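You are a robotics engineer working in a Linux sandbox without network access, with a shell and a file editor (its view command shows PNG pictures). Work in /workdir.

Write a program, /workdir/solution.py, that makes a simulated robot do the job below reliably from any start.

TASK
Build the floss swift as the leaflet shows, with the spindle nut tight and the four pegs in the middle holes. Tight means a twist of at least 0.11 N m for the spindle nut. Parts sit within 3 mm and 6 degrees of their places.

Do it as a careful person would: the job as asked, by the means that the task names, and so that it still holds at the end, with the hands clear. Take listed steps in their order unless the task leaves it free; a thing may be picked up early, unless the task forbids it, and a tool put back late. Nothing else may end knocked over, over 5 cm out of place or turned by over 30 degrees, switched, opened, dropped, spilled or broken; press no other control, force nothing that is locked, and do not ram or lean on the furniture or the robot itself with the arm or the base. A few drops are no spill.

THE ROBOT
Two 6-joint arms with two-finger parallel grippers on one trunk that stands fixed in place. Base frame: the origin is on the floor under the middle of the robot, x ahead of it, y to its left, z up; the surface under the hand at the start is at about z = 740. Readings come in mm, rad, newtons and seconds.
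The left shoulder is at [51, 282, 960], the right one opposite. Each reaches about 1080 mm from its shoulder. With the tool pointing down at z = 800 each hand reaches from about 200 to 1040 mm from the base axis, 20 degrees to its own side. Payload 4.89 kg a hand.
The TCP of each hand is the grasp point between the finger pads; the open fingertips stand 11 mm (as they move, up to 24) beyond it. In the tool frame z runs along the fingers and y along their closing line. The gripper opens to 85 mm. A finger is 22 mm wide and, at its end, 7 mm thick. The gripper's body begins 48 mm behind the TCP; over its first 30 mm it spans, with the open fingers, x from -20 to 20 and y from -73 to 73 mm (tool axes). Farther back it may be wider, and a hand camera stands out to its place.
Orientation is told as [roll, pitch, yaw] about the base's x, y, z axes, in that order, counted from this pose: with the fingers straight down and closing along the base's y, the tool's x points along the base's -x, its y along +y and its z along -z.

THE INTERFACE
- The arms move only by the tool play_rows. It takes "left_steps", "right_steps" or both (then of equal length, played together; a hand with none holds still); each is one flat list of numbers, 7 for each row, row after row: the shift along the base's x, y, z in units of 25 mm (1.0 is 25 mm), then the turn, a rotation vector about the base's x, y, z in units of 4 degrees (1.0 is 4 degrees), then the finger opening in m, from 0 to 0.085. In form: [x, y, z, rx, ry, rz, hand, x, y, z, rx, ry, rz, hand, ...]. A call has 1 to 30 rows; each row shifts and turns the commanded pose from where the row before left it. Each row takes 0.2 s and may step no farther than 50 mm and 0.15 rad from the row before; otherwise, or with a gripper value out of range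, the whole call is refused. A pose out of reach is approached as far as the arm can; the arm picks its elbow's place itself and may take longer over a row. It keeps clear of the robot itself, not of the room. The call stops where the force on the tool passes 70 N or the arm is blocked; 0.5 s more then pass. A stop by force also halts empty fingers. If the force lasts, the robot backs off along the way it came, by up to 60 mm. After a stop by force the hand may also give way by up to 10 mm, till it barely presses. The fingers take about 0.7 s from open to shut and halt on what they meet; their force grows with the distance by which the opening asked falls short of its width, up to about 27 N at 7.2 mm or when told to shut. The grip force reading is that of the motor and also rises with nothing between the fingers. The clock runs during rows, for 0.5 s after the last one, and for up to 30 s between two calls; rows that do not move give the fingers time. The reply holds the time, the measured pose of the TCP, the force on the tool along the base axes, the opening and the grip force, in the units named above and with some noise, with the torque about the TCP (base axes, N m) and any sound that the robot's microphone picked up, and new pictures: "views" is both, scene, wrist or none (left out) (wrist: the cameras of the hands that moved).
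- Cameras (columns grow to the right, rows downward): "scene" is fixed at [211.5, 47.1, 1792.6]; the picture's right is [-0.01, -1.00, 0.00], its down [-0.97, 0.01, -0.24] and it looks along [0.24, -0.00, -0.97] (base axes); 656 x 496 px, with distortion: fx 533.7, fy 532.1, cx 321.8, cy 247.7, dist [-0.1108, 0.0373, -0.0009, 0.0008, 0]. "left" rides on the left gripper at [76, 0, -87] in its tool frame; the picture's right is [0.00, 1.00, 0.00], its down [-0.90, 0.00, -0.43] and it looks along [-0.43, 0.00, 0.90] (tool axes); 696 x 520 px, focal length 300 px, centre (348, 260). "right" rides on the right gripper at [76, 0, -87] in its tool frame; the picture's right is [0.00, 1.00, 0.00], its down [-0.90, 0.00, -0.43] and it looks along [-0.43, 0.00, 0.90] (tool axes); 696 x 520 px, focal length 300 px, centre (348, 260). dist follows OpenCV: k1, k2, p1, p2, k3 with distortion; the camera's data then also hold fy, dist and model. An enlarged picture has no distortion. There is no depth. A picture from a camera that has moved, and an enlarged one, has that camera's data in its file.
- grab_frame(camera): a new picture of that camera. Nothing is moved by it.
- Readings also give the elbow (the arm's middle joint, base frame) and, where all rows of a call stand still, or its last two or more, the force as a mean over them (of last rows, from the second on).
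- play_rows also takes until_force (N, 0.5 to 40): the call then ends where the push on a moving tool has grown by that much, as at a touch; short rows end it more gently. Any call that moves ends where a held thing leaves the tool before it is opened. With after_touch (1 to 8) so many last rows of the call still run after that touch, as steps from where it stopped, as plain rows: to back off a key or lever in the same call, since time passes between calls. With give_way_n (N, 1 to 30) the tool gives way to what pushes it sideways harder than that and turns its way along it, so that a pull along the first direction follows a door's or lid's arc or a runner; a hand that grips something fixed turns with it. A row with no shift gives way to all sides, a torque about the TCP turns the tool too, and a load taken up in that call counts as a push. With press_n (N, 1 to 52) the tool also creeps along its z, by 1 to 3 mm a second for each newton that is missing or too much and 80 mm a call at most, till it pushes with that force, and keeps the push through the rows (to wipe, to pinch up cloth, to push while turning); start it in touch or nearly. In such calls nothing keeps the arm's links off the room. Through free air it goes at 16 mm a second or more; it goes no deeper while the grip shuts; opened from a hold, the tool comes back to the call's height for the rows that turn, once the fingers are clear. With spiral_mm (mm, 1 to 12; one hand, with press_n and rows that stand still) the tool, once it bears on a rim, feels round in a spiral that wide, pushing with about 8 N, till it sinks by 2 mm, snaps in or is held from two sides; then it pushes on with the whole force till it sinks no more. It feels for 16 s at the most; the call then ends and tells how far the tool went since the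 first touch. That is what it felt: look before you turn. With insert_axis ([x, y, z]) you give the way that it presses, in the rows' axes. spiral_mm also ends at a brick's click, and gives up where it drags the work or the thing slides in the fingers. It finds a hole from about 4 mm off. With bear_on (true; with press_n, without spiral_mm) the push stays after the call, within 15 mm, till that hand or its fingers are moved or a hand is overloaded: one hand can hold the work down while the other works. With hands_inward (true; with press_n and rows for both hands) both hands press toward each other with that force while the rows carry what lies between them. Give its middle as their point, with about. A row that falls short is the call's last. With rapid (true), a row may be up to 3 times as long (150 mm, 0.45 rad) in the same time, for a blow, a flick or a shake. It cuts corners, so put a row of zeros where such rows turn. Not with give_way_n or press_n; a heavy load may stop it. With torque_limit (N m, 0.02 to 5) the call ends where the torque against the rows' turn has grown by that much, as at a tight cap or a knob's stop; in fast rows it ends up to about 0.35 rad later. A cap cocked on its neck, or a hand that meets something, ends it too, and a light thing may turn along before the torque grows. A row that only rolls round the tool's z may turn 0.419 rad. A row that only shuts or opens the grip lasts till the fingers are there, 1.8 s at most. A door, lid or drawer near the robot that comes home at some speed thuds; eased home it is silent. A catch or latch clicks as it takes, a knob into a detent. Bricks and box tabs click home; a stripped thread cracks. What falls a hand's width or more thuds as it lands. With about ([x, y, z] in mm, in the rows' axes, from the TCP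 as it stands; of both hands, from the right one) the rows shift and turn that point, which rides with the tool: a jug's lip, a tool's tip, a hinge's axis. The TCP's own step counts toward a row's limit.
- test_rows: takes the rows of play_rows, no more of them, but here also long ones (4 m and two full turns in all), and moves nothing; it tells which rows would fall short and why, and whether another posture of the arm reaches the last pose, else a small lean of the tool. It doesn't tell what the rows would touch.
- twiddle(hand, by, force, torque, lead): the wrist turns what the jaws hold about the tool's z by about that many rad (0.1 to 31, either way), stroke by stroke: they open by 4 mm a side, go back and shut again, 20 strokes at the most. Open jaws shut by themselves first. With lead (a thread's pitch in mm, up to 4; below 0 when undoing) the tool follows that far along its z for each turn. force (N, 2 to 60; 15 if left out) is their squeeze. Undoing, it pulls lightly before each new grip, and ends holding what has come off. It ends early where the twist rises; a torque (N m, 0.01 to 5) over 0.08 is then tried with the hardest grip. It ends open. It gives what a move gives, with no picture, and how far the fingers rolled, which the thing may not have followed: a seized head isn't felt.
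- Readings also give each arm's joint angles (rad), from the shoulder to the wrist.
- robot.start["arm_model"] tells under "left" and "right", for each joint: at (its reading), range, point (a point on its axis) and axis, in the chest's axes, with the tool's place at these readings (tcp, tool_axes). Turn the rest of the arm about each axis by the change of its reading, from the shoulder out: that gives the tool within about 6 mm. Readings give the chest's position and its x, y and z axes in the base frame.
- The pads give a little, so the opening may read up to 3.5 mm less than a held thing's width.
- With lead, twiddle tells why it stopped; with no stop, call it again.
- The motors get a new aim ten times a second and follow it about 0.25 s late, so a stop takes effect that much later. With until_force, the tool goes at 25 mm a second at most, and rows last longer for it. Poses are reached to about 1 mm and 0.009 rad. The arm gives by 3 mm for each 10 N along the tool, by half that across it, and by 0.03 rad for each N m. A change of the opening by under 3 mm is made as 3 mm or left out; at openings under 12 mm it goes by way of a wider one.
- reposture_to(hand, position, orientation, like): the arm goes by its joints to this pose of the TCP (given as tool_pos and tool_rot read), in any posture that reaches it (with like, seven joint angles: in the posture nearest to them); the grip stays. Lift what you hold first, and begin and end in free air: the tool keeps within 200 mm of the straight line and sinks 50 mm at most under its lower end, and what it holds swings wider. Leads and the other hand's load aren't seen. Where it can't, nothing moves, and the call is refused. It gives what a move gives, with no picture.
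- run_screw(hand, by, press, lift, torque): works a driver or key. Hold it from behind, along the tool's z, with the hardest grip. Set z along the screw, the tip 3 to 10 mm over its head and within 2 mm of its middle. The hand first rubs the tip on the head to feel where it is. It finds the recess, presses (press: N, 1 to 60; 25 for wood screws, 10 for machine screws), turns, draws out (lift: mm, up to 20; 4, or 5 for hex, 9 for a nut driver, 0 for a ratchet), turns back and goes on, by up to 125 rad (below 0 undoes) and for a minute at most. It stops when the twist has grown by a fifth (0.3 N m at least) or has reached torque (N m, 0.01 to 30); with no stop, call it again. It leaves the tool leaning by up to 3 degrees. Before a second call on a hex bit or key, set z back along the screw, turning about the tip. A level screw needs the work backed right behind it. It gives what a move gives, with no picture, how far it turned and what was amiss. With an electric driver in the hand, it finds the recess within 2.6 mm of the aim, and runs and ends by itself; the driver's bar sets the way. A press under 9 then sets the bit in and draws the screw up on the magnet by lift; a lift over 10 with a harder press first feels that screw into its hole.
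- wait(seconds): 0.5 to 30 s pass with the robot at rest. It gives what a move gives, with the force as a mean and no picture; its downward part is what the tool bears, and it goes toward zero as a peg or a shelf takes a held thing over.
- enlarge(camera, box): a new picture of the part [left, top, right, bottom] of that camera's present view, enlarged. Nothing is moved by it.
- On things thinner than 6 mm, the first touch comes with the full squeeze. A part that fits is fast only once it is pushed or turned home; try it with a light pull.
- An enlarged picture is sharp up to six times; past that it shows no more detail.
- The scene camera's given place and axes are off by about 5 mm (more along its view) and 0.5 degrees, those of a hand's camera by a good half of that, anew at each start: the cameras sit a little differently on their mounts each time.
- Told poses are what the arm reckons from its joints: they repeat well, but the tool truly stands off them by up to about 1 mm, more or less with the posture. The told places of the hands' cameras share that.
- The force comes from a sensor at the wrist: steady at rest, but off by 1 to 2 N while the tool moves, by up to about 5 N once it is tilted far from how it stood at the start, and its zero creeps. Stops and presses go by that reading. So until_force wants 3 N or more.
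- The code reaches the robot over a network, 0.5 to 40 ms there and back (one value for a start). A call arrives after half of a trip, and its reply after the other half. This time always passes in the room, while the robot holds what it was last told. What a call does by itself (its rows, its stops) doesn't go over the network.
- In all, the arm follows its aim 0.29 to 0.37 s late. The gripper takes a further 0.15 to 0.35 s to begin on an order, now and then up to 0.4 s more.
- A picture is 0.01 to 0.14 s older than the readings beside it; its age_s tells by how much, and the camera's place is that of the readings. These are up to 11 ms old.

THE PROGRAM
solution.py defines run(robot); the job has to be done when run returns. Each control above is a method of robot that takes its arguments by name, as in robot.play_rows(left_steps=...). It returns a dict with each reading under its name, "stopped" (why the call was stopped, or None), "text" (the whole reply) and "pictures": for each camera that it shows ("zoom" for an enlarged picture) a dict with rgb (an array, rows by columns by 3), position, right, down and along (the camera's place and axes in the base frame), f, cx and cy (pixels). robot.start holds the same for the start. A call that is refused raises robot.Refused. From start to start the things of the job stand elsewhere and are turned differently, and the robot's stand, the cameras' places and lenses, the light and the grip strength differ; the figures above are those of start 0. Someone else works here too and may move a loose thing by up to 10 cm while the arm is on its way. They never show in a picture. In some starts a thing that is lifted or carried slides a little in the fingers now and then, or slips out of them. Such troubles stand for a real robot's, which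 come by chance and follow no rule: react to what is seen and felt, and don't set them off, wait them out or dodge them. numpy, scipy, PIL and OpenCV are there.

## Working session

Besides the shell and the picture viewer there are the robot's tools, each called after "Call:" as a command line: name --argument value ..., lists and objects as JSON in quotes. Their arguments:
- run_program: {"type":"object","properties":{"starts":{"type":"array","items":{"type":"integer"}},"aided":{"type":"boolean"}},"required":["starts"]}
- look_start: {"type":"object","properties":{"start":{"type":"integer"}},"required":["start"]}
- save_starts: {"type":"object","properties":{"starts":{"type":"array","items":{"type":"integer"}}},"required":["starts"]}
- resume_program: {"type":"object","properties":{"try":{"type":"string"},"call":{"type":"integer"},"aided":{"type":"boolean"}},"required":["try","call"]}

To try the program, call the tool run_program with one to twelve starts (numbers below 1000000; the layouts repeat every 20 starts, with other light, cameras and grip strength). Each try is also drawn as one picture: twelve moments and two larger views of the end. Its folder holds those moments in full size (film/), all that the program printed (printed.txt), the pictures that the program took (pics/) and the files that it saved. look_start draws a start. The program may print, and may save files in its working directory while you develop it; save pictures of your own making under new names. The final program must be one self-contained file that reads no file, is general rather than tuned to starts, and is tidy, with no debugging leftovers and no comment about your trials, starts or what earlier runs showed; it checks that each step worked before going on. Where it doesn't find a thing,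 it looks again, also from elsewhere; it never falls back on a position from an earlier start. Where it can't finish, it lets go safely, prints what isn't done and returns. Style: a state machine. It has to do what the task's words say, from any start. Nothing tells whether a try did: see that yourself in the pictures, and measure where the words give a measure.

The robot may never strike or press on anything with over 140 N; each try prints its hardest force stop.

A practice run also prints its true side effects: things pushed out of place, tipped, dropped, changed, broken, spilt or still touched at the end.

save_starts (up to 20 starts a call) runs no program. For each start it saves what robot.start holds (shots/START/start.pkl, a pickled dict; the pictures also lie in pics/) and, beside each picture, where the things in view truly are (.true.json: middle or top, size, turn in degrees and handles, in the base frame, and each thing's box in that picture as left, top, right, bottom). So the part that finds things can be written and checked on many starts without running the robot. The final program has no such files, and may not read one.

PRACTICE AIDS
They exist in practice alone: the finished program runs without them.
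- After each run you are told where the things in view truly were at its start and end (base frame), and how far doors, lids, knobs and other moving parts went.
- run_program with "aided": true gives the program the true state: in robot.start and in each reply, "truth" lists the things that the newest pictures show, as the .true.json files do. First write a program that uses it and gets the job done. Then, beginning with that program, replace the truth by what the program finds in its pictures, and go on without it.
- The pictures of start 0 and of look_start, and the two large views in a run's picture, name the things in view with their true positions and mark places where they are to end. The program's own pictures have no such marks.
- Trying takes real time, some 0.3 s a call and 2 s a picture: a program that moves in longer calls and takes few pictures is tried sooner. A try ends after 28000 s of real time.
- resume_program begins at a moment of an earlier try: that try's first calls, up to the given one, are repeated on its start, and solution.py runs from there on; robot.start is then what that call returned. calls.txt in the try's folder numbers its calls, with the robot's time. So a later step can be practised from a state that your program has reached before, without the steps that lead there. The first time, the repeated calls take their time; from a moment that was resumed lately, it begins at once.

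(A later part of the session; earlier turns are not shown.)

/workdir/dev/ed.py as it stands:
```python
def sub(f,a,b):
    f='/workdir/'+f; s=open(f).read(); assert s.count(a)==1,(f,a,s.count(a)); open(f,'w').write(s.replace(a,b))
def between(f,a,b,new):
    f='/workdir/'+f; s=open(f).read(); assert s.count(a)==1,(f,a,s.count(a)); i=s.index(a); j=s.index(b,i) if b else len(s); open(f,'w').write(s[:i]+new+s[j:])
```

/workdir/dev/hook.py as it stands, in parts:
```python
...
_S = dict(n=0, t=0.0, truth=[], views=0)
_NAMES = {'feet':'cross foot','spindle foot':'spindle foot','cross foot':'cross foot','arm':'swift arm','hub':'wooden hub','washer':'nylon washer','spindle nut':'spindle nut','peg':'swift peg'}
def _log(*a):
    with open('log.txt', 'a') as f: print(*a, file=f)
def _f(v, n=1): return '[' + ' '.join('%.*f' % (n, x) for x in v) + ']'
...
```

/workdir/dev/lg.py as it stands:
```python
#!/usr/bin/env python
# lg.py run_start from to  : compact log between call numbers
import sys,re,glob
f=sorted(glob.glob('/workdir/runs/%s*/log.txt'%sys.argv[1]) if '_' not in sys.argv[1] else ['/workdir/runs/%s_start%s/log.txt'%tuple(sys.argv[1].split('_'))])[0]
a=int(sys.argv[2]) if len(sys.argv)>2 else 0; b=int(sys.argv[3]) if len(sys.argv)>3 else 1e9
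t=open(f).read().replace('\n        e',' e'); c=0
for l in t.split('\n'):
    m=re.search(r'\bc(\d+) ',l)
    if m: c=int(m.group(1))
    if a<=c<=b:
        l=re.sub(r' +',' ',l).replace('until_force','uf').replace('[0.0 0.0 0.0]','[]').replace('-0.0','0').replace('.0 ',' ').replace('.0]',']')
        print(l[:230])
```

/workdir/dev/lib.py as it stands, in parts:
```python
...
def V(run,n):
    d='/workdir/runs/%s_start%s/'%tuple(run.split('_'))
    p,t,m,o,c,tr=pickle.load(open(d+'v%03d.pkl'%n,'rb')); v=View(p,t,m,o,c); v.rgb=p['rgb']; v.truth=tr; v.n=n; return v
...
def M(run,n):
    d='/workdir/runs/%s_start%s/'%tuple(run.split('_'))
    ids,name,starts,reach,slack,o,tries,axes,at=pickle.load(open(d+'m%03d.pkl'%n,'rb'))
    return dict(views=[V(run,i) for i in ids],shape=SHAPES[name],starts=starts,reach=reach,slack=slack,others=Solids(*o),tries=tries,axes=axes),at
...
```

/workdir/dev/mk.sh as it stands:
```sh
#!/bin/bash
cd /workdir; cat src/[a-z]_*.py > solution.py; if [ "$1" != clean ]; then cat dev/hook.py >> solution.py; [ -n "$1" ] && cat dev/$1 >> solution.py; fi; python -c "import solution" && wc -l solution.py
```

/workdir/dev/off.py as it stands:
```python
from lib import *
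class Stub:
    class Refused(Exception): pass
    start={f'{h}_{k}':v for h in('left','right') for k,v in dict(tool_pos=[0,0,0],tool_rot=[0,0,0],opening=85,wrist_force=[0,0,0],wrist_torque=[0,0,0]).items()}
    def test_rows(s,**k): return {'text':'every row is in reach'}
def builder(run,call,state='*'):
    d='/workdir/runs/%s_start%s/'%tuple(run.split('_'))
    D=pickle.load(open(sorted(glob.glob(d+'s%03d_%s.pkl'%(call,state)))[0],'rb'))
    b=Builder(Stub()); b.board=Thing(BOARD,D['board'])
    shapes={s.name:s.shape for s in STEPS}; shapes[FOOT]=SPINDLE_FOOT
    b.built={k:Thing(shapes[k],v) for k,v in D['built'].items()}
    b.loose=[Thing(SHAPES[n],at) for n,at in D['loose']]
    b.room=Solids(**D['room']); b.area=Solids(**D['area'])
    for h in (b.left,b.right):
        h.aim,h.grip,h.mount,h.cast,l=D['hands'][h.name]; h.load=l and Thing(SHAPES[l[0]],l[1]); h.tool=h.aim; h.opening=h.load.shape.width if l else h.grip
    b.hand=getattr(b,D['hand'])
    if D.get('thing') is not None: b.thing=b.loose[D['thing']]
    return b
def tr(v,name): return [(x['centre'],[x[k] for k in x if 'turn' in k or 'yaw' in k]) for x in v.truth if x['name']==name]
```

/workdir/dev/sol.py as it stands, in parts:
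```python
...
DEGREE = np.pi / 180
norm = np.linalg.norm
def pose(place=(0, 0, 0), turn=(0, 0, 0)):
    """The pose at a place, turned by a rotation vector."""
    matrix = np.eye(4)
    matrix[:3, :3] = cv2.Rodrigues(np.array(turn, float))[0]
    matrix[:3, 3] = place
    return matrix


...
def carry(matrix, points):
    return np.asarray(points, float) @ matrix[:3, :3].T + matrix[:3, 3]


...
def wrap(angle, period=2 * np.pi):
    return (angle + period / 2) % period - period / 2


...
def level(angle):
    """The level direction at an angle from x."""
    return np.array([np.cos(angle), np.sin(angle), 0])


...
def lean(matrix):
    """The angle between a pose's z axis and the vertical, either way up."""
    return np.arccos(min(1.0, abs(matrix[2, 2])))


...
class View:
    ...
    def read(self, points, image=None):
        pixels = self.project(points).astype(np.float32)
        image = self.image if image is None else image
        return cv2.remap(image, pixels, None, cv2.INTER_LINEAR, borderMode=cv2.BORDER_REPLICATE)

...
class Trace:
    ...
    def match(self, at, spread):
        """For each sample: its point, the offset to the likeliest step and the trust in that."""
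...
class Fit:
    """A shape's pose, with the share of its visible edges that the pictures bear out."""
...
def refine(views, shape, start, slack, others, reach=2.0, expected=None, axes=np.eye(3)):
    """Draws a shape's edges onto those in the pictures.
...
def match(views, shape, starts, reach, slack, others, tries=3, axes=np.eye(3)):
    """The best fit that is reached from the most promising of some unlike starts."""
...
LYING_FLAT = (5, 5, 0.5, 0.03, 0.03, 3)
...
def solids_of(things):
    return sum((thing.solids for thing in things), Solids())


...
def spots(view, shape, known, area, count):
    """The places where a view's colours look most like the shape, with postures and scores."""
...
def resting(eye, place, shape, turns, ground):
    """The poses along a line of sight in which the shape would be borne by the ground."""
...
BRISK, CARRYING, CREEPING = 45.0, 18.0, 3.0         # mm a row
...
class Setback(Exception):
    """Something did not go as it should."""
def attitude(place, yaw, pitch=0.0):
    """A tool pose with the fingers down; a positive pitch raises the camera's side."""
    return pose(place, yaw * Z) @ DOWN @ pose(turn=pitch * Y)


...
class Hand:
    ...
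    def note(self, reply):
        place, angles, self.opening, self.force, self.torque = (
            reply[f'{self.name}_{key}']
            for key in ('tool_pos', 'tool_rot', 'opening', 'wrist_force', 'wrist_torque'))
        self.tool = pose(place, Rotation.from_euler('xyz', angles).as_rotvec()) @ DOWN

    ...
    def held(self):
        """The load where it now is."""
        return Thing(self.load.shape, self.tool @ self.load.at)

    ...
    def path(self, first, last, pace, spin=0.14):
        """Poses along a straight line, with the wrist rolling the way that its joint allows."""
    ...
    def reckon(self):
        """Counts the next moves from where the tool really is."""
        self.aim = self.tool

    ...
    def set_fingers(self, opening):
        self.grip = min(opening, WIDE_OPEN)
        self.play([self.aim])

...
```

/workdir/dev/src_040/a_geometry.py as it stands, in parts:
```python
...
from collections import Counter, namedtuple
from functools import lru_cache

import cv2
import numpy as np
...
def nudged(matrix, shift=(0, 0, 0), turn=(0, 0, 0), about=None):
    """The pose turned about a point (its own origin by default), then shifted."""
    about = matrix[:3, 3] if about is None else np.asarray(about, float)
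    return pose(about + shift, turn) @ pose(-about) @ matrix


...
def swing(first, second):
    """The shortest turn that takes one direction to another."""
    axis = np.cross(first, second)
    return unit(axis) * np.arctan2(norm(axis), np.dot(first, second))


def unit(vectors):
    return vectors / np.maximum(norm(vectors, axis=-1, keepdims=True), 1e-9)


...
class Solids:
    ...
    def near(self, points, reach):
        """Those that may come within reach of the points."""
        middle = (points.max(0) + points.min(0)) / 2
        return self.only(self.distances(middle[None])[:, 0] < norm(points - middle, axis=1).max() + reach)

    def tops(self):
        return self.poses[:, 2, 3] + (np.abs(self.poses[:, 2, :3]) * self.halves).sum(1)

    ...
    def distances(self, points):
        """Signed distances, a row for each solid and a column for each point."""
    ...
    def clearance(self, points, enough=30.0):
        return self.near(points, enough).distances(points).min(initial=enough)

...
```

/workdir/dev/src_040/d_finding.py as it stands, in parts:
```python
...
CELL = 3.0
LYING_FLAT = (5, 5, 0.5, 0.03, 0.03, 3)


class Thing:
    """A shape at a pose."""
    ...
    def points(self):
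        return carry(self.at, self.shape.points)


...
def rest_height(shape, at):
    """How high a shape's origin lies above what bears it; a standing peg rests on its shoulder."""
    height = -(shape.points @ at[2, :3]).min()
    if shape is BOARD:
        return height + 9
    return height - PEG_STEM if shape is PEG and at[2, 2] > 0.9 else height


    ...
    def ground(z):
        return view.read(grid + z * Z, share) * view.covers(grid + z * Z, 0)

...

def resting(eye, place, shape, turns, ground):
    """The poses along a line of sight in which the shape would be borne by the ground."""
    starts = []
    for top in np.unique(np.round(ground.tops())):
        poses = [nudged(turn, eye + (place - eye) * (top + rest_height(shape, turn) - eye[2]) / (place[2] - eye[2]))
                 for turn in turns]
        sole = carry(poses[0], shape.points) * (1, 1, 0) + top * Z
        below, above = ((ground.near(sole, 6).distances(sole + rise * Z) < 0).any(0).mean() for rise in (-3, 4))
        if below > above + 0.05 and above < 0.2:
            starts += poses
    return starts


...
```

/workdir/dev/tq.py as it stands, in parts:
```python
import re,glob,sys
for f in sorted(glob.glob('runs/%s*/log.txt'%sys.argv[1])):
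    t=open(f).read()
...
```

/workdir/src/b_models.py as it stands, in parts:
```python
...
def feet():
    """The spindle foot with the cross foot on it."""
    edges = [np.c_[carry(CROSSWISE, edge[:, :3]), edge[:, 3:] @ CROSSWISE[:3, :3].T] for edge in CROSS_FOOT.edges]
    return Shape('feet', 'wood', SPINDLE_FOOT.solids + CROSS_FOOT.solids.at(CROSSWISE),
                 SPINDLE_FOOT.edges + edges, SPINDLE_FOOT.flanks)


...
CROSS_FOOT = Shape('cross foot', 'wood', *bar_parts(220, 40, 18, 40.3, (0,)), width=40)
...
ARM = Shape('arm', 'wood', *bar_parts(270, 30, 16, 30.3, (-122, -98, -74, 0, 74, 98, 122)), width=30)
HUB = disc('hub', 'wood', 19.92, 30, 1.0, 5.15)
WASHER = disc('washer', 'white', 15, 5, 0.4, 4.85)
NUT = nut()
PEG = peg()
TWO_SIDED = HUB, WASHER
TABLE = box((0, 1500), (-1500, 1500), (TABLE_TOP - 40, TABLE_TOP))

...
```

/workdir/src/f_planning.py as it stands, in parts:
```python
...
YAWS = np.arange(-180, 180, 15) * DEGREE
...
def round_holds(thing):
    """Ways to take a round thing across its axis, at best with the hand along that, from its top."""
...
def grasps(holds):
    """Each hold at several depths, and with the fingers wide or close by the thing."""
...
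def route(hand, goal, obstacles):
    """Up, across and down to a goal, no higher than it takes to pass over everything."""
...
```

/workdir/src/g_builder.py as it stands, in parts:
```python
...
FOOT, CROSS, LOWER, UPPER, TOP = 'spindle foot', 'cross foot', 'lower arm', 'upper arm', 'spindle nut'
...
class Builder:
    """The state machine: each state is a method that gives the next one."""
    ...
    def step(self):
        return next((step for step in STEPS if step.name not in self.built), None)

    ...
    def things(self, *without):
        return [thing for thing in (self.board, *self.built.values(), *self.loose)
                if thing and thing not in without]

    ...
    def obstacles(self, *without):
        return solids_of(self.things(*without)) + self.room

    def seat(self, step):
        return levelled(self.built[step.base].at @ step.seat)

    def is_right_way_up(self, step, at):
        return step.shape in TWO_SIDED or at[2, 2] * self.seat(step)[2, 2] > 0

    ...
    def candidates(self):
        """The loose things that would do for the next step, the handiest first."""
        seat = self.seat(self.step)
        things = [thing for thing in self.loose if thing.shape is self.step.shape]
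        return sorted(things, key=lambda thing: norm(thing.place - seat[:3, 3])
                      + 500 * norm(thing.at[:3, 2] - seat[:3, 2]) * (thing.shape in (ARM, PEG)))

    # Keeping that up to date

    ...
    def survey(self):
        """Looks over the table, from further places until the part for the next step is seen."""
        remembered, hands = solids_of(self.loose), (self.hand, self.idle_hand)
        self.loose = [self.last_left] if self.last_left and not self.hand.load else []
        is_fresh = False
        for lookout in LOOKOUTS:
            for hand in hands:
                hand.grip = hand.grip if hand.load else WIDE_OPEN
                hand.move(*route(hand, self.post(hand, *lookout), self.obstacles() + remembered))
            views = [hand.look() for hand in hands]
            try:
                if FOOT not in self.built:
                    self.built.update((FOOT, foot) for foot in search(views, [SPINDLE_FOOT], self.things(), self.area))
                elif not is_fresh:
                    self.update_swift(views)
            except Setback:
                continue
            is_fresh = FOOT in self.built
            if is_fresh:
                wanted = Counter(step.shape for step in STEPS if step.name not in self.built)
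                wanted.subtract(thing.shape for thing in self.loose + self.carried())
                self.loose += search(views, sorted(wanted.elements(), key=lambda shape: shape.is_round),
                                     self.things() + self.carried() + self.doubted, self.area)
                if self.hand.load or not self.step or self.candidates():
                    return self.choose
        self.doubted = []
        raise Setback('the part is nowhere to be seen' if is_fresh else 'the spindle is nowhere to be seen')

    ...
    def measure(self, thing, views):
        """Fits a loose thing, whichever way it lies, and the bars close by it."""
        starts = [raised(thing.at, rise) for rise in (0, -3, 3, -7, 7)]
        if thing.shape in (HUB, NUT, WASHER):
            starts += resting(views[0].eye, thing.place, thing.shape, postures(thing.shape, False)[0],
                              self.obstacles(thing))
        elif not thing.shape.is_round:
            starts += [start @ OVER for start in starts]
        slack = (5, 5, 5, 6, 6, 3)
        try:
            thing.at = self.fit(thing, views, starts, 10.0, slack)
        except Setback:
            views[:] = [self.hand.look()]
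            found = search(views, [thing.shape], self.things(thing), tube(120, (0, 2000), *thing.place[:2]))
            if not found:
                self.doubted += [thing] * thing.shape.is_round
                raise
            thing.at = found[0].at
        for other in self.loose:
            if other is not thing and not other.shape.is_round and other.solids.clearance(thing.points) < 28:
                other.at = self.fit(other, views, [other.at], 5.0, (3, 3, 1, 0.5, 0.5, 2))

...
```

```bash
cd /workdir; python dev/lg.py 041_213 260 330 | grep -v '^ m\|search' | cut -c1-170
```

```text
APPROACH (spindle nut) c262 t0 wall 1
 c263 t358.3 r n5 [352.9 -209.2 862.7] [-0.1 0.2 0.2] F [-0.2 0.2 0.7] Tz 0.00 o 47.2 g 0 e [-0.3 -0.4 -0.1] [-0.1 0.2 0.2]
 choice ('cost 20.3 room 5.0', '[312.4 -254 774.7]', 'yaw -29 pitch 0 open 47') 0.24s
 c266 t360.4 r n5 [312.1 -253.9 812.8] [-0.3 0.3 -29.9] F [-0.2 0.4 0.5] Tz 0.01 o 47.2 g 0 e [-0.3 0.1 0.1] [-0.1 0.4 0.1]
 choice ('cost 20.5 room 5.0', '[312.5 -253.8 774.5]', 'yaw -45 pitch 0 open 47') 0.20s
PICK (spindle nut) c268 t360 wall 6
 c269 t362.7 r n5 [312.1 -253.7 800.5] [0.2 0 -45] F [0.2 0 0.3] Tz 0.01 o 47.2 g 0 e [-0.4 0.1 0] [0.1 -0.1 0]
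 c270 t365.2 r n9 [313.1 -254.1 774.3] [0.2 0 -45] F [0.4 0.1 -0.5] Tz 0.01 o 47.2 g 0 uf e [0.6 -0.3 -0.1] [0.1 -0.1 0]
 c271 t366.6 r n1 [312.9 -254.1 774.3] [0.2 0.1 -45] F [-0.3 0.2 0.2] Tz 0.01 o 25.7 g 41.5 e [0.4 -0.3 -0.1] [0.2 0 0]
 c272 t368.3 r n5 [312.6 -254.1 798.5] [0.2 0 -45] F [0.2 0.2 -0.9] Tz 01 o 25.7 g 41.4 e [0.1 -0.3 -0.9] [0.1 -0.1 0]
ALIGN (spindle nut) c272 t368 wall 13
 choice None 0.00s
SET_DOWN (spindle nut) c272 t368 wall 13
 choice ('cost 6 room 5.0', '[335 -279.7 775.1]', 'yaw 90 pitch 0 open 38') 0.06s
 c274 t373.7 r n23 [334.3 -279.3 799.8] [0.1 0 89.9] F [0.6 -0.2 -0.6] Tz 0.02 o 25.7 g 41.6 e [-0.7 0.4 -0.3] [0 0.1 -0.1]
 c275 t376.2 r n9 [334.6 -279.4 775.4] [0.2 0 89.9] F [0.1 0 -0.2] Tz 0.02 o 25.7 g 42 uf e [-0.4 0.3 0] [0 0.2 -0.1]
 c276 t377.4 r n1 [334.6 -279.4 775.4] [0.1 0 89.9] F [0.1 -0.1 0.2] Tz 0.01 o 38.6 g 0 e [-0.4 0.3 0] [0 0.1 -0.1]
 c277 t379.9 r n9 [334.3 -279.3 919.3] [0.2 0 89.9] F [0.3 0 -0.4] Tz 0.01 o 38.6 g 0 e [-0.3 0.1 0.3] [0 0.1 0]
SETBACK the spindle nut sat badly in the fingers and was put down
RECOVER (spindle nut) c277 t380 wall 24
SURVEY (spindle nut) c278 t381 wall 25
 c279 t384.2 r n13 [359.9 -170.2 1020.2] [-0.2 0 0] F [0.3 0.2 -0.7] Tz 0.01 o 85 g 0.2 e [0.2 -0.1 0.2] [-0.2 0 0]
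 c280 t386.1 l n6 [358.4 270.3 1020.1] [0 0.1 0.1] F [-0.7 0.5 -0.2] Tz 0.01 o 85 g 0.1 e [-1.3 0.4 0.1] [0 0.1 0.1]
CHOOSE (spindle nut) c282 t386 wall 31
 c283 t389.6 l n6 [313.8 479.6 1040.6] [-0.1 0 0] F [-0.6 -0.9 1] Tz 01 o 85 g 0 e [-0.9 -0.3 0.6] [-0.1 0 0]
APPROACH (spindle nut) c283 t390 wall 33
 c284 t391.6 r n6 [370.3 -232.8 818.2] [0.1 0 0.1] F [-0.1 0.2 -0.1] Tz 0.01 o 47.2 g 0 e [-0.3 0.1 0] [0.1 0 0.1]
 choice ('cost 20.2 room 5.0', '[334.4 -280 775]', 'yaw 14 pitch 0 open 47') 0.18s
 c288 t393.5 r n3 [334.6 -280 812.5] [0 0.1 15.2] F [0.2 0.2 0.1] Tz 0.01 o 47.2 g 0 e [0.2 0 -0.5] [0 0.1 0.2]
 choice ('cost 20.1 room 5.0', '[334.6 -280 774.7]', 'yaw 0 pitch 0 open 47') 0.18s
PICK (spindle nut) c290 t394 wall 39
 c291 t395.7 r n5 [334.2 -280.1 801.2] [0 0.1 -0.3] F [-0.2 0.1 0.6] Tz 0.01 o 47.2 g 0 e [-0.4 -0.1 0.5] [0 0.1 -0.3]
 c292 t398.2 r n9 [334.4 -280.1 775.3] [0 0.1 -0.3] F [0.2 0.4 -0.1] Tz 0.02 o 47.2 g 0.1 uf e [-0.2 -0.1 1] [0 0.1 -0.3]
 c293 t400.3 r n1 [334.4 -280.1 775.3] [0 0.1 -0.3] F [0.3 0.1 0.5] Tz 01 o 25.7 g 42.2 e [-0.2 -0.1 1] [0 0.1 -0.3]
 c294 t402 r n5 [334.3 -280.2 800.1] [0 0.1 -0.3] F [0 -0.1 -1] Tz 0.00 o 25.7 g 41.9 e [-0.3 -0.2 0.8] [0 0.1 -0.3]
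ALIGN (spindle nut) c294 t402 wall 46
 choice None 0.00s
SET_DOWN (spindle nut) c294 t402 wall 46
 choice ('cost 6.4 room 5.0', '[295 -278.2 776.7]', 'yaw -90 pitch -5 open 38') 0.07s
 c296 t406.4 r n18 [295.2 -278.8 802.4] [0.1 -5.2 -90.1] F [0.4 -1 0.1] Tz 0.01 o 25.7 g 41.7 e [0.2 -0.6 0.7] [-0.2 -0.1 -0.1]
 c297 t408.8 r n9 [295.4 -278.9 776.5] [0.1 -5.2 -90] F [-0.3 0 -0.1] Tz 0.03 o 25.7 g 41.9 uf e [0.4 -0.7 0.5] [-0.2 -0.1 0]
 c298 t410.1 r n1 [295.4 -278.9 776.5] [0.1 -5.2 -90] F [-0.2 -0.2 0.4] Tz 0.02 o 38.6 g 0.1 e [0.4 -0.7 0.5] [-0.2 -0.1 0]
 c299 t412.6 r n9 [294.9 -278.5 920.1] [0.1 -5.2 -90] F [-0.2 -0.4 -0.4] Tz 01 o 38.6 g 0.1 e [-0.5 0.4 0.4] []
SETBACK the spindle nut sat badly in the fingers and was put down
RECOVER (spindle nut) c299 t413 wall 57
SURVEY (spindle nut) c300 t414 wall 58
 c301 t417.1 r n14 [358.6 -169.3 1019.8] [0 -0.1 0] F [0.2 -0.1 -0.2] Tz 0.00 o 85 g 0 e [-1.1 0.8 -0.2] [0 -0.1 0]
 c302 t419 l n6 [357.9 269.9 1020.4] [0 0.1 0.1] F [-0.5 0.6 -0.2] Tz 01 o 85 g 0.1 e [-1.8 0 0.4] [0 0.1 0.1]
CHOOSE (spindle nut) c304 t419 wall 64
 c305 t422.8 l n6 [313.7 479.6 1040.1] [-0.1 0 0] F [-0.8 0.4 0] Tz 01 o 85 g 0 e [-1 -0.3 0.1] [-0.1 0 0]
APPROACH (spindle nut) c305 t423 wall 66
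 c306 t424.7 r n6 [335.9 -234 814.5] [0 -0.1 -0.1] F [0.5 0.7 -0.2] Tz 0.02 o 47.2 g 0.1 e [-0.6 -0.1 0.2] [0 -0.1 -0.1]
 choice ('cost 23 room 5.0', '[293.7 -277.7 774.7]', 'yaw -59 pitch -10 open 47') 0.70s
 c310 t428.7 r n12 [294 -277.3 813.1] [0.2 -10.1 -60.2] F [0.2 0.5 -0.9] Tz 0.00 o 47.2 g 0 e [0.3 0.4 0.4] [0 -0.2 -0.2]
 choice ('cost 23.9 room 5.0', '[291.4 -273.5 775.4]', 'yaw -59 pitch -22 open 47') 1.27s
PICK (spindle nut) c313 t429 wall 75
 c314 t432.5 r n7 [291.5 -274.2 801.4] [-0.3 -21.8 -60] F [-0.8 -0.6 -0.8] Tz 0.08 o 47.2 g 0 e [0.1 -0.7 0] [0.1 0.3 -0.1]
 c315 t434.9 r n9 [291.7 -273.9 775.2] [-0.2 -21.8 -60.1] F [0.3 -0.9 -0.6] Tz 0.04 o 47.2 g 0.1 uf e [0.3 -0.4 -0.1] [0.1 0.3 -0.2]
 c316 t436.4 r n1 [291.8 -273.8 775.5] [-0.2 -21.8 -60.1] F [0.4 -0.6 0.9] Tz 0.07 o 25.7 g 41.6 e [0.4 -0.3 0.2] [0.1 0.3 -0.2]
 c317 t438.1 r n5 [291.4 -274.1 800] [-0.3 -21.8 -60.1] F [-0.7 -0.6 -0.9] Tz 0.06 o 25.7 g 41.8 e [0 -0.6 -0.3] [0.1 0.3 -0.2]
ALIGN (spindle nut) c317 t438 wall 83
 choice None 0.00s
SET_DOWN (spindle nut) c317 t438 wall 83
 test right hand would fall short: row 2, 3, 4 (row 2: the arm would meet the robot's body; short by 26 mm and 0.314 rad; another posture of the arm reaches the last pose
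 choice ('cost 4.7 room 5.0', '[308.3 -293.4 774.1]', 'yaw -45 pitch 59 open 38') 0.08s
 c320 t442.5 r n18 [308.2 -293.4 798.3] [-0.1 60.1 -45] F [1.5 1.7 2.3] Tz 0.25 o 25.7 g 41.3 e [-0.1 0 -0.8] [0.1 0.1 0.1]
 c321 t445 r n9 [308.1 -293.3 774.1] [-0.2 60.1 -45] F [1.7 0.8 2.3] Tz 0.21 o 25.7 g 42.4 uf e [-0.2 0.1 -0.7] [0 0.1 0.2]
 c322 t446.2 r n1 [308.1 -293.3 774.1] [-0.2 60.1 -45] F [1.7 1 2.8] Tz 0.21 o 39.4 g 0.1 e [-0.2 0.1 -0.7] [0 0.1 0.2]
 c323 t448.7 r n9 [308.1 -293.5 915.9] [-0.2 60.1 -45] F [0.9 0.7 2.1] Tz 0.10 o 39.4 g 0.1 e [0 -0.2 0.4] []
SETBACK the spindle nut sat badly in the fingers and was put down
RECOVER (spindle nut) c323 t449 wall 95
SURVEY (spindle nut) c324 t450 wall 96
 c325 t453.4 r n15 [359.5 -170.2 1021.1] [-0.2 -0.1 0.1] F [0.3 -0.1 -0.5] Tz 0.01 o 85 g 0 e [-0.2 -0.1 1.1] [-0.2 -0.1 0.1]
 c326 t455.3 l n6 [358.5 269.5 1020.6] [0 0.1 0.1] F [-0.8 -0.2 -0.1] Tz 02 o 85 g 0.1 e [-1.2 -0.4 0.6] [0 0.1 0.1]
CHOOSE (spindle nut) c328 t455 wall 103
 c329 t458.9 l n6 [313.2 479.7 1040.4] [-0.1 0.1 0] F [-0.3 -0.8 0.4] Tz 01 o 85 g 0.1 e [-1.5 -0.2 0.4] [-0.1 0.1 0]
APPROACH (spindle nut) c329 t459 wall 105
 c330 t461.2 r n8 [352.4 -250.7 812.8] [-0.2 -0.1 0.1] F [0.4 0 -0.1] Tz 0.01 o 47.2 g 0 e [0 -0.1 0.9] [-0.2 -0.1 0.1]
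 choice ('cost 0 room 5.0', '[312.4 -295.1 776.9]', 'yaw 0 pitch 0 open 47') 0.08s
```

```bash
cd /workdir; python - <<'E'
import sys; sys.path.insert(0,'dev')
from ed import *
between('src/f_planning.py','def round_holds(thing):','def grasps(holds):','''def round_holds(thing):
    """Ways to take a round thing across its axis, at best with the hand along that, from its top.

    The more askew it is taken, the more often it has to be put down and taken anew to get it upright.
    """
    shape, axis = thing.shape, thing.at[:3, 2]
    is_level, is_two_sided = lean(thing.at) < 8 * DEGREE, shape in TWO_SIDED
    is_upright = is_level and (axis[2] > 0 or is_two_sided)
    middles, width, depths = {HUB: ([0], HUB.width, (7, 2)), WASHER: ([0], WASHER.width, (2.5, 1.2, -0.3)),
                              NUT: ([2], NUT.width, (5.5, 3.5, 1))}.get(shape, ([30], PEG.width, (14,)))
    for yaw in YAWS if is_level else np.arctan2(axis[1], axis[0]) + np.array([0, np.pi]):
        tilt = np.arctan2(-axis @ level(yaw), axis[2])
        along = np.clip(-wrap(tilt, np.pi) / DEGREE, -30, 50)
        for pitch in np.array((0, 12, 22, -15) if is_upright else (along, -30, -22, -10, 0, 20, 40)) * DEGREE:
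            if shape is PEG and lean(thing.at) > 30 * DEGREE:
                middles, width = (6, 13, -18), 14.9
                depths = (np.array([6, 4.5, 3]) - 9.2 * abs(np.sin(pitch))) / np.cos(pitch)
            askew = wrap(tilt + pitch, np.pi if is_two_sided else 2 * np.pi)
            regrasps = sum(not low < askew / DEGREE < high for low, high in ((-32, 63), (-130, 162)))
            cost = 4 * abs(askew) + 6 * regrasps + 3 * (is_upright and pitch != 0)
            for rank, middle in enumerate(middles):
                yield cost + 3 * rank ** 2, attitude(carry(thing.at, middle * Z), yaw, pitch), width, depths


''')
E
cd dev; cat > t.py <<'E'
from off import *
import itertools
k,at=M('040_216',23)
vs=[V('040_216',n) for n in (119,120,140,141,144,145)]
best=[]
for p,r,yaw in itertools.product((-12,-8,-4,0),(-15,-8,0,8),(45,47)):
    st=pose((602,172,773),yaw*DEGREE*Z)@pose(turn=p*DEGREE*Y)@pose(turn=r*DEGREE*X)
    f=refine(vs,ARM,st,(5,5,5,6,6,3),k['others'],4.0); best.append((f.merit,p,r,yaw,f.at))
for p,r,yaw in itertools.product((4,8),(-15,-8,0,8),(45,47)):
    st=pose((602,172,773),yaw*DEGREE*Z)@pose(turn=p*DEGREE*Y)@pose(turn=r*DEGREE*X)
    f=refine(vs,ARM,st,(5,5,5,6,6,3),k['others'],4.0); best.append((f.merit,p,r,yaw,f.at))
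best.sort(key=lambda x:-x[0])
for b in best[:10]: print('%.2f'%b[0],b[1:4],b[4][:3,3],np.degrees(Rotation.from_matrix(b[4][:3,:3]).as_euler('ZYX')))
E
python t.py
```

```text
0.87 (8, 0, 45) [601.48 172.43 772.77] [45.49  6.29 -6.17]
0.87 (4, 8, 45) [601.48 172.43 772.77] [45.49  6.29 -6.15]
0.87 (8, 0, 47) [601.48 172.43 772.77] [45.49  6.29 -6.17]
0.87 (4, 0, 45) [601.48 172.43 772.77] [45.49  6.29 -6.17]
0.87 (8, -15, 45) [601.48 172.42 772.77] [45.49  6.29 -6.2 ]
0.87 (8, -8, 45) [601.48 172.42 772.77] [45.49  6.29 -6.18]
0.87 (8, 8, 45) [601.48 172.43 772.77] [45.49  6.29 -6.15]
0.87 (4, -8, 45) [601.48 172.43 772.77] [45.49  6.29 -6.18]
0.87 (8, 8, 47) [601.48 172.43 772.77] [45.49  6.29 -6.15]
0.87 (4, 8, 47) [601.45 172.4  772.78] [45.49  6.29 -6.16]
```

```bash
cd /workdir/dev; cat > t.py <<'E'
from off import *
import re
NAMES={'cross foot':'cross foot','arm':'swift arm'}
for d in sorted(glob.glob('/workdir/runs/039*')+glob.glob('/workdir/runs/040*')):
    run=d.split('/')[-1].replace('start','')
    txt=open(d+'/log.txt').read()
    for m in list(re.finditer(r'search v \[(\d+), (\d+)\] (\d+)',txt)):
        if int(m.group(3))<8: continue
        a,b=int(m.group(1)),int(m.group(2))
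        fs=sorted(glob.glob(d+'/s%03d_choose.pkl'%max(a,b)))
        if not fs: continue
        B=builder(run,max(a,b),'choose'); vs=[V(run,a),V(run,b)]
        known=[B.board]+list(B.built.values()); out=[]
        for shape in (CROSS_FOOT,ARM):
            if shape is CROSS_FOOT and CROSS in B.built: continue
            others=solids_of(known)
            for v in vs:
                for place,turns,score in spots(v,shape,known,B.area,4):
                    st=resting(v.eye,place,shape,turns,others+TABLE)
                    f=match([v],shape,st,9.0,LYING_FLAT,others) if st else Fit(pose(place))
                    T=[norm(f.at[:3,3]-x[0]) for x in tr(v,NAMES[shape.name])]
                    out.append('%s%s%.2f/%.2f'%(shape.name[0],'*' if T and min(T)<8 else '',score,f.merit))
            known+= [t for t in B.loose if t.shape is shape]
        print(run,a,' '.join(out))
E
python t.py
```

```text
039_200 11 c*0.92/0.88 c0.88/0.51 c0.81/0.54 c0.53/0.28 c0.48/0.03 c*0.44/0.75 c0.43/0.21 a*1.00/0.89 a*1.00/0.93 a0.46/0.48 a0.45/0.46 a0.47/0.18
039_200 21 c0.87/0.50 c*0.85/0.86 c0.80/0.50 c0.53/0.27 c0.47/0.00 c0.44/0.21 c0.42/0.27 c0.41/0.27 a*1.00/0.89 a*1.00/0.93 a0.46/0.46 a0.45/0.36 a0.48/0.48
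039_201 11 c*0.99/0.88 c0.86/0.51 c0.79/0.50 c0.53/0.28 c0.45/0.37 c0.42/0.26 c*0.42/0.82 a*0.99/0.94 a*0.99/0.90 a0.45/0.34 a0.45/0.47
039_202 11 c*0.99/0.78 c0.86/0.42 c0.81/0.50 c0.53/0.31 c*0.45/0.82 c0.42/0.41 a*1.00/0.84 a*1.00/0.81 a0.54/0.28 a0.46/0.43 a0.51/0.45
039_203 11 c*0.99/0.79 c0.86/0.42 c0.82/0.48 c0.53/0.25 c*0.45/0.77 a*1.00/0.84 a*1.00/0.82 a0.47/0.41 a0.47/0.26
039_204 11 c*1.00/0.83 c0.85/0.47 c0.82/0.51 c0.54/0.25 c0.45/0.34 a*1.00/0.90 a*1.00/0.90 a0.46/0.43 a0.45/0.33
039_205 11 c*1.00/0.88 c0.86/0.50 c0.80/0.50 c0.53/0.29 c*0.44/0.81 a*0.98/0.93 a*0.98/0.90 a0.46/0.47 a0.45/0.33
039_205 66 a*1.00/0.94 a*0.99/0.91 a0.46/0.47 a0.45/0.46
039_206 11 c*0.99/0.88 c0.85/0.48 c0.80/0.50 c0.53/0.26 c0.43/0.35 a*1.00/0.92 a*1.00/0.89 a0.46/0.45 a0.45/0.34
039_207 11 c*1.00/0.85 c0.86/0.48 c0.80/0.54 c0.56/0.40 c0.42/0.38 c0.41/0.36 c*0.40/0.81 a*1.00/0.89 a*1.00/0.90 a0.46/0.45 a0.45/0.42
039_208 11 c*0.99/0.79 c0.85/0.48 c0.81/0.51 c0.53/0.28 c*0.42/0.79 a*1.00/0.80 a*1.00/0.83 a0.47/0.44 a0.45/0.44
039_209 11 c*0.98/0.86 c0.86/0.50 c0.79/0.49 c0.54/0.28 c0.42/0.36 a*1.00/0.90 a*1.00/0.93 a0.47/0.31 a0.46/0.48
040_210 11 c*1.00/0.84 c0.86/0.47 c0.81/0.49 c0.54/0.28 c0.42/0.25 a*1.00/0.89 a*1.00/0.89 a0.50/0.29 a0.47/0.45
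040_210 32 c*1.00/0.85 c0.85/0.46 c0.80/0.49 c0.54/0.27 c*0.62/0.82 a*1.00/0.89 a*1.00/0.90 a0.50/0.29 a0.46/0.44
040_210 101 a*1.00/0.89 a*1.00/0.89 a0.50/0.27 a0.46/0.44
040_211 11 c*1.00/0.87 c0.87/0.42 c0.83/0.43 c0.55/0.39 c0.47/0.31 c0.42/0.22 c*0.42/0.69 a*0.98/0.91 a*0.77/0.91 a0.55/0.34 a0.45/0.47
040_211 112 a*0.94/0.92 a*0.79/0.87 a0.56/0.31 a0.44/0.48 a*0.44/0.89
040_212 11 c*1.00/0.84 c0.86/0.43 c0.83/0.50 c0.54/0.31 c0.42/0.25 a*1.00/0.88 a*1.00/0.88 a0.53/0.28 a0.47/0.45
040_213 11 c*1.00/0.87 c0.86/0.49 c0.80/0.51 c0.53/0.31 c*0.42/0.33 a*1.00/0.90 a*1.00/0.92 a0.57/0.41 a0.45/0.46
040_214 11 c*0.99/0.86 c0.88/0.44 c0.86/0.49 c0.53/0.24 c*0.43/0.81 a*1.00/0.92 a*0.88/0.93 a0.45/0.46 a0.45/0.28
040_214 32 c*0.93/0.80 c0.89/0.49 c0.86/0.44 c0.52/0.43 c*0.65/0.74 c0.46/0.26 a*1.00/0.91 a*0.90/0.93 a0.44/0.28 a0.44/0.46
040_215 11 c*1.00/0.86 c0.86/0.48 c0.81/0.52 c0.53/0.27 c*0.40/0.77 a*1.00/0.93 a*1.00/0.90 a0.50/0.41 a0.46/0.47
040_215 58 a*0.99/0.91 a*0.99/0.90 a0.50/0.39 a0.46/0.47
040_216 11 c*1.00/0.86 c0.86/0.45 c0.82/0.50 c0.51/0.35 c*0.45/0.78 a*1.00/0.94 a*1.00/0.91 a0.46/0.45 a0.45/0.33
040_216 119 a*1.00/0.91 a0.63/0.57 a0.45/0.45 a0.45/0.27 a*0.69/0.55
040_216 140 a*1.00/0.93 a*0.64/0.62 a0.45/0.29 a0.43/0.29 a0.65/0.54
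040_216 150 a*0.99/0.93 a*0.63/0.61 a0.45/0.26 a0.43/0.26 a0.64/0.54
040_216 160 a*1.00/0.93 a0.63/0.56 a0.45/0.29 a0.43/0.27 a0.64/0.54
040_216 181 a*1.00/0.93 a*0.64/0.62 a0.45/0.34 a0.45/0.26 a*0.68/0.56
040_216 191 a*0.99/0.93 a0.63/0.58 a0.45/0.34 a0.45/0.26 a*0.68/0.56
040_216 212 a0.90/0.65 a*0.50/0.91 a0.45/0.26 a0.63/0.58 a0.44/0.58 a0.41/0.43
040_217 11 c*1.00/0.79 c0.89/0.39 c0.84/0.50 c0.54/0.23 c*0.41/0.80 a*1.00/0.78 a*1.00/0.81 a0.48/0.36 a0.47/0.41
040_217 75 a*1.00/0.77 a*1.00/0.77 a0.48/0.35 a0.47/0.38
```

```bash
cd /workdir; python - <<'E'
import sys; sys.path.insert(0,'dev')
from ed import *
between('src/d_finding.py','def resting(eye','',  '''def along_sight(eye, place, height):
    """The point at a height that looks the same as a place from the eye."""
    return eye + (place - eye) * (height - eye[2]) / (place[2] - eye[2])


def resting(eye, place, shape, turns, ground):
    """The poses along a line of sight in which the shape would be borne by the ground."""
    starts = []
    for top in np.unique(np.round(ground.tops())):
        poses = [nudged(turn, along_sight(eye, place, top + rest_height(shape, turn))) for turn in turns]
        sole = carry(poses[0], shape.points) * (1, 1, 0) + top * Z
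        below, above = ((ground.near(sole, 6).distances(sole + rise * Z) < 0).any(0).mean() for rise in (-3, 4))
        if below > above + 0.05 and above < 0.2:
            starts += poses
    return starts


def slanting(eye, place, shape, turns, ground):
    """The poses of a bar that lies across other things, with its ends along two lines of sight."""
    starts, rises = [], place[2] + np.arange(0, 100, 16)
    for turn, first, second in product(turns, rises, rises):
        ends = [along_sight(eye, place + way * 110 * turn[:3, 0], rise) for way, rise in ((-1, first), (1, second))]
        at = pose(np.mean(ends, 0), swing(turn[:3, 0], unit(ends[1] - ends[0]))) @ turn
        if -10 < ground.clearance(carry(at, shape.points[::7]), 12) < 12:
            starts += [at @ pose(turn=roll * DEGREE * X) for roll in (0, -16, 16)]
    return starts


def sightings(view, shape, known, area, count, lies):
    """The good fits of a shape in one view, each with a score."""
    others = solids_of(known)
    slack = (5, 5, 3, 8, 8, 1) if shape.is_round else LYING_FLAT if lies is resting else LYING_ANYHOW
    enough = 0.68 if shape in BARS and lies is resting else 0.6 if shape.tint in ('wood', 'white') else 0.45
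    for place, turns, score in spots(view, shape, known, area, count):
        starts = lies(view.eye, place, shape, turns, others + TABLE)
        if starts:
            fit = match([view], shape, starts, 9.0, slack, others, 3 if lies is resting else 8)
            if fit.merit > enough:
                yield fit.merit + 0.6 * score, Thing(shape, fit.at)


def search(views, wanted, known, area):
    """Looks for the wanted shapes in an area, among the known things; gives those that it finds."""
    shapes, found = list(dict.fromkeys(wanted)), []
    rounds = [(shape, resting) for shape in shapes] + [(shape, slanting) for shape in shapes if shape in BARS]
    for shape, lies in sorted(rounds, key=lambda pair: pair[0].is_round):
        missing = wanted.count(shape) - sum(thing.shape is shape for thing in found)
        seen = [pair for view in views if missing
                for pair in sightings(view, shape, known + found, area, missing + 2, lies)]
        for _, thing in sorted(seen, key=lambda pair: -pair[0]):
            if missing and solids_of(found).clearance(carry(thing.at, 0.6 * shape.points)) > -2:
                found.append(thing)
                missing -= 1
    return found


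''')
sub('src/d_finding.py',"LYING_FLAT = (5, 5, 0.5, 0.03, 0.03, 3)\n","LYING_FLAT, LYING_ANYHOW = (5, 5, 0.5, 0.03, 0.03, 3), (5, 5, 5, 6, 6, 3)\n")
sub('src/a_geometry.py',"from functools import lru_cache\n","from functools import lru_cache\nfrom itertools import product\n")
sub('src/b_models.py',"TWO_SIDED = HUB, WASHER\n","BARS, TWO_SIDED = (CROSS_FOOT, ARM), (HUB, WASHER)\n")
sub('src/g_builder.py',"""        slack = (5, 5, 5, 6, 6, 3)
        try:
            thing.at = self.fit(thing, views, starts, 10.0, slack)""","""        try:
            thing.at = self.fit(thing, views, starts, 10.0, LYING_ANYHOW)""")
sub('src/g_builder.py',"""self.loose += search(views, sorted(wanted.elements(), key=lambda shape: shape.is_round),
                                     self.things()""","""self.loose += search(views, list(wanted.elements()),
                                     self.things()""")
E
cd dev; cat > t.py <<'E'
from off import *
import re
run='040_216'
for a in (119,140,150,160,181,191,212):
    B=builder(run,a+1,'choose'); vs=[V(run,a),V(run,a+1)]
    known=[B.board]+list(B.built.values())
    t=time.time(); F=search(vs,[ARM,ARM],known,B.area)
    print(a,'%.1fs'%(time.time()-t),[(x.place,np.degrees(Rotation.from_matrix(x.at[:3,:3]).as_euler('ZYX'))) for x in F], tr(vs[0],'swift arm'))
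    known+=[x for x in F if x.place[2]<762]
    for v in vs:
        print('    ',[('%.2f'%s,x.place,np.degrees(Rotation.from_matrix(x.at[:3,:3]).as_euler('ZYX'))) for s,x in sightings(v,ARM,known,B.area,3,slanting)])
v=V(run,145)
print([('%.2f'%s,x.place,np.degrees(Rotation.from_matrix(x.at[:3,:3]).as_euler('ZYX'))) for s,x in sightings(v,ARM,known,B.area,3,slanting)])
E
python t.py
```

```text
119 3.9s [(array([601.71, 380.02, 756.51]), array([  -0.08,    0.  , -180.  ])), (array([603.09, 175.64, 769.23]), array([45.2 ,  5.75, -5.36]))] [([602.0, 172.0, 773.0], [46.0]), ([603.0, 380.0, 757.0], [0.0])]
     [('1.29', array([600.31, 171.73, 772.89]), array([45.6 ,  6.37, -7.28]))]
     [('1.31', array([603.09, 175.64, 769.23]), array([45.2 ,  5.75, -5.36]))]
140 4.2s [(array([490.78, 259.77, 757.07]), array([  89.78,    0.  , -180.  ])), (array([602.42, 175.71, 769.42]), array([45.29,  5.79, -5.34]))] [([602.0, 172.0, 773.0], [46.0]), ([492.0, 260.0, 757.0], [90.0])]
     [('1.29', array([600.85, 171.68, 772.74]), array([45.59,  6.28, -7.15]))]
     [('1.31', array([602.42, 175.71, 769.42]), array([45.29,  5.79, -5.34]))]
150 4.2s [(array([490.88, 259.74, 756.59]), array([  89.8,   -0. , -180. ])), (array([602.05, 175.75, 769.55]), array([45.29,  5.79, -5.39]))] [([602.0, 172.0, 773.0], [46.0]), ([492.0, 260.0, 757.0], [90.0])]
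     [('1.30', array([600.96, 171.75, 771.94]), array([45.61,  6.29, -7.25]))]
     [('1.30', array([602.05, 175.75, 769.55]), array([45.29,  5.79, -5.39]))]
160 4.2s [(array([490.91, 259.64, 757.17]), array([  89.78,    0.  , -180.  ])), (array([602.23, 175.8 , 769.33]), array([45.27,  5.79, -5.33]))] [([602.0, 172.0, 773.0], [46.0]), ([492.0, 260.0, 757.0], [90.0])]
     [('1.29', array([600.97, 171.6 , 773.17]), array([45.57,  6.35, -7.49]))]
     [('1.30', array([602.23, 175.8 , 769.33]), array([45.27,  5.79, -5.33]))]
181 4.3s [(array([491.71, 380.35, 757.09]), array([  90.36,   -0.  , -180.  ])), (array([602.37, 175.97, 769.33]), array([45.28,  5.77, -5.35]))] [([602.0, 172.0, 773.0], [46.0]), ([493.0, 380.0, 757.0], [90.0])]
     [('1.30', array([600.52, 171.83, 772.64]), array([45.55,  6.29, -7.08]))]
     [('1.31', array([602.37, 175.97, 769.33]), array([45.28,  5.77, -5.35]))]
191 4.1s [(array([492.19, 379.98, 756.82]), array([  90.39,    0.  , -180.  ])), (array([602.38, 175.92, 769.43]), array([45.26,  5.74, -5.38]))] [([602.0, 172.0, 773.0], [46.0]), ([493.0, 380.0, 757.0], [90.0])]
     [('1.29', array([600.99, 171.52, 772.93]), array([45.57,  6.32, -7.29]))]
     [('1.31', array([602.38, 175.92, 769.43]), array([45.26,  5.74, -5.38]))]
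212 5.6s [(array([603.43, 171.34, 773.73]), array([48.62,  0.  , -0.  ])), (array([528.78, 258.75, 773.93]), array([ 89.94,   6.47, 174.92]))] [([604.0, 171.0, 775.0], [49.0]), ([530.0, 258.0, 774.0], [-90.0])]
     [('1.47', array([528.78, 258.76, 773.91]), array([ 89.94,   6.48, 174.92])), ('1.21', array([603.16, 171.67, 774.63]), array([48.57,  0.12,  0.09]))]
     [('1.01', array([600.29, 171.3 , 768.36]), array([  50.38,    4.55, -179.19])), ('1.13', array([529.04, 258.29, 773.73]), array([ 90.14,   6.73, 173.63]))]
[('1.12', array([601.57, 173.4 , 771.12]), array([45.17,  5.81, -6.43])), ('1.19', array([493.34, 260.86, 759.77]), array([  88.01,   -2.71, -179.23]))]
```

```bash
cd /workdir; python - <<'E'
import sys; sys.path.insert(0,'dev')
from ed import *
sub('src/g_builder.py',"""        things = [thing for thing in self.loose if thing.shape is self.step.shape]
        return sorted(things, key=lambda thing: norm(thing.place - seat[:3, 3])
                      + 500 * norm(thing.at[:3, 2] - seat[:3, 2]) * (thing.shape in (ARM, PEG)))
""","""        things = [thing for thing in self.loose if thing.shape is self.step.shape
                  and (thing.shape.is_round or self.is_right_way_up(self.step, thing.at))]
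        return sorted(things, key=lambda thing: norm(thing.place - seat[:3, 3])
                      + 500 * norm(thing.at[:3, 2] - seat[:3, 2]) * (thing.shape is PEG))
""")
E
cat > dev/x_many.py <<'E'
import os as _os
_rng = np.random.default_rng(int.from_bytes(_os.urandom(4), 'little'))
_N = {'cross foot': 4, 'lower arm': 5, 'upper arm': 5}
_travel = Builder.travel
def _tr(self, hand, goal):
    import sys
    name = self.step and self.step.name
    if hand.load and sys._getframe(1).f_code.co_name == 'align' and _N.get(name, 0) > 0:
        _N[name] -= 1
        poses = [hand.aim]
        for g in route(hand, goal, self.obstacles()):
            if not np.allclose(g, poses[-1], atol=1e-3): poses += hand.path(poses[-1], g, CARRYING) + [g]
        poses = poses[1:31]
        k = int(_rng.integers(min(4, len(poses)), len(poses) + 1))
        rows = hand.rows(poses[:k]); key = list(rows)[0]; r = np.array(rows[key]).reshape(-1, 7)
        r[-3:, 6] = min(0.085, (hand.opening + 12) / 1000)
        reply = hand.robot.play_rows(**{key: r.ravel().tolist()}); hand.note(reply); hand.reckon()
        _log('TESTDROP', name, k, len(poses), _f(hand.held.place, 0))
        hand.set_fingers(0)
        self.setbacks[name] = 0
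        raise Setback('test drop %d/%d' % (k, len(poses)))
    _travel(self, hand, goal)
Builder.travel = _tr
PATIENCE = 5
_choose = Builder.choose
def _ch(self):
    if UPPER in self.built: return self.finish
    return _choose(self)
Builder.choose = _ch
E
dev/mk.sh x_many.py; df -h /workdir | tail -1
```

```text
1800 solution.py
/dev/vda        252G  9.2G   73G  12% /
```

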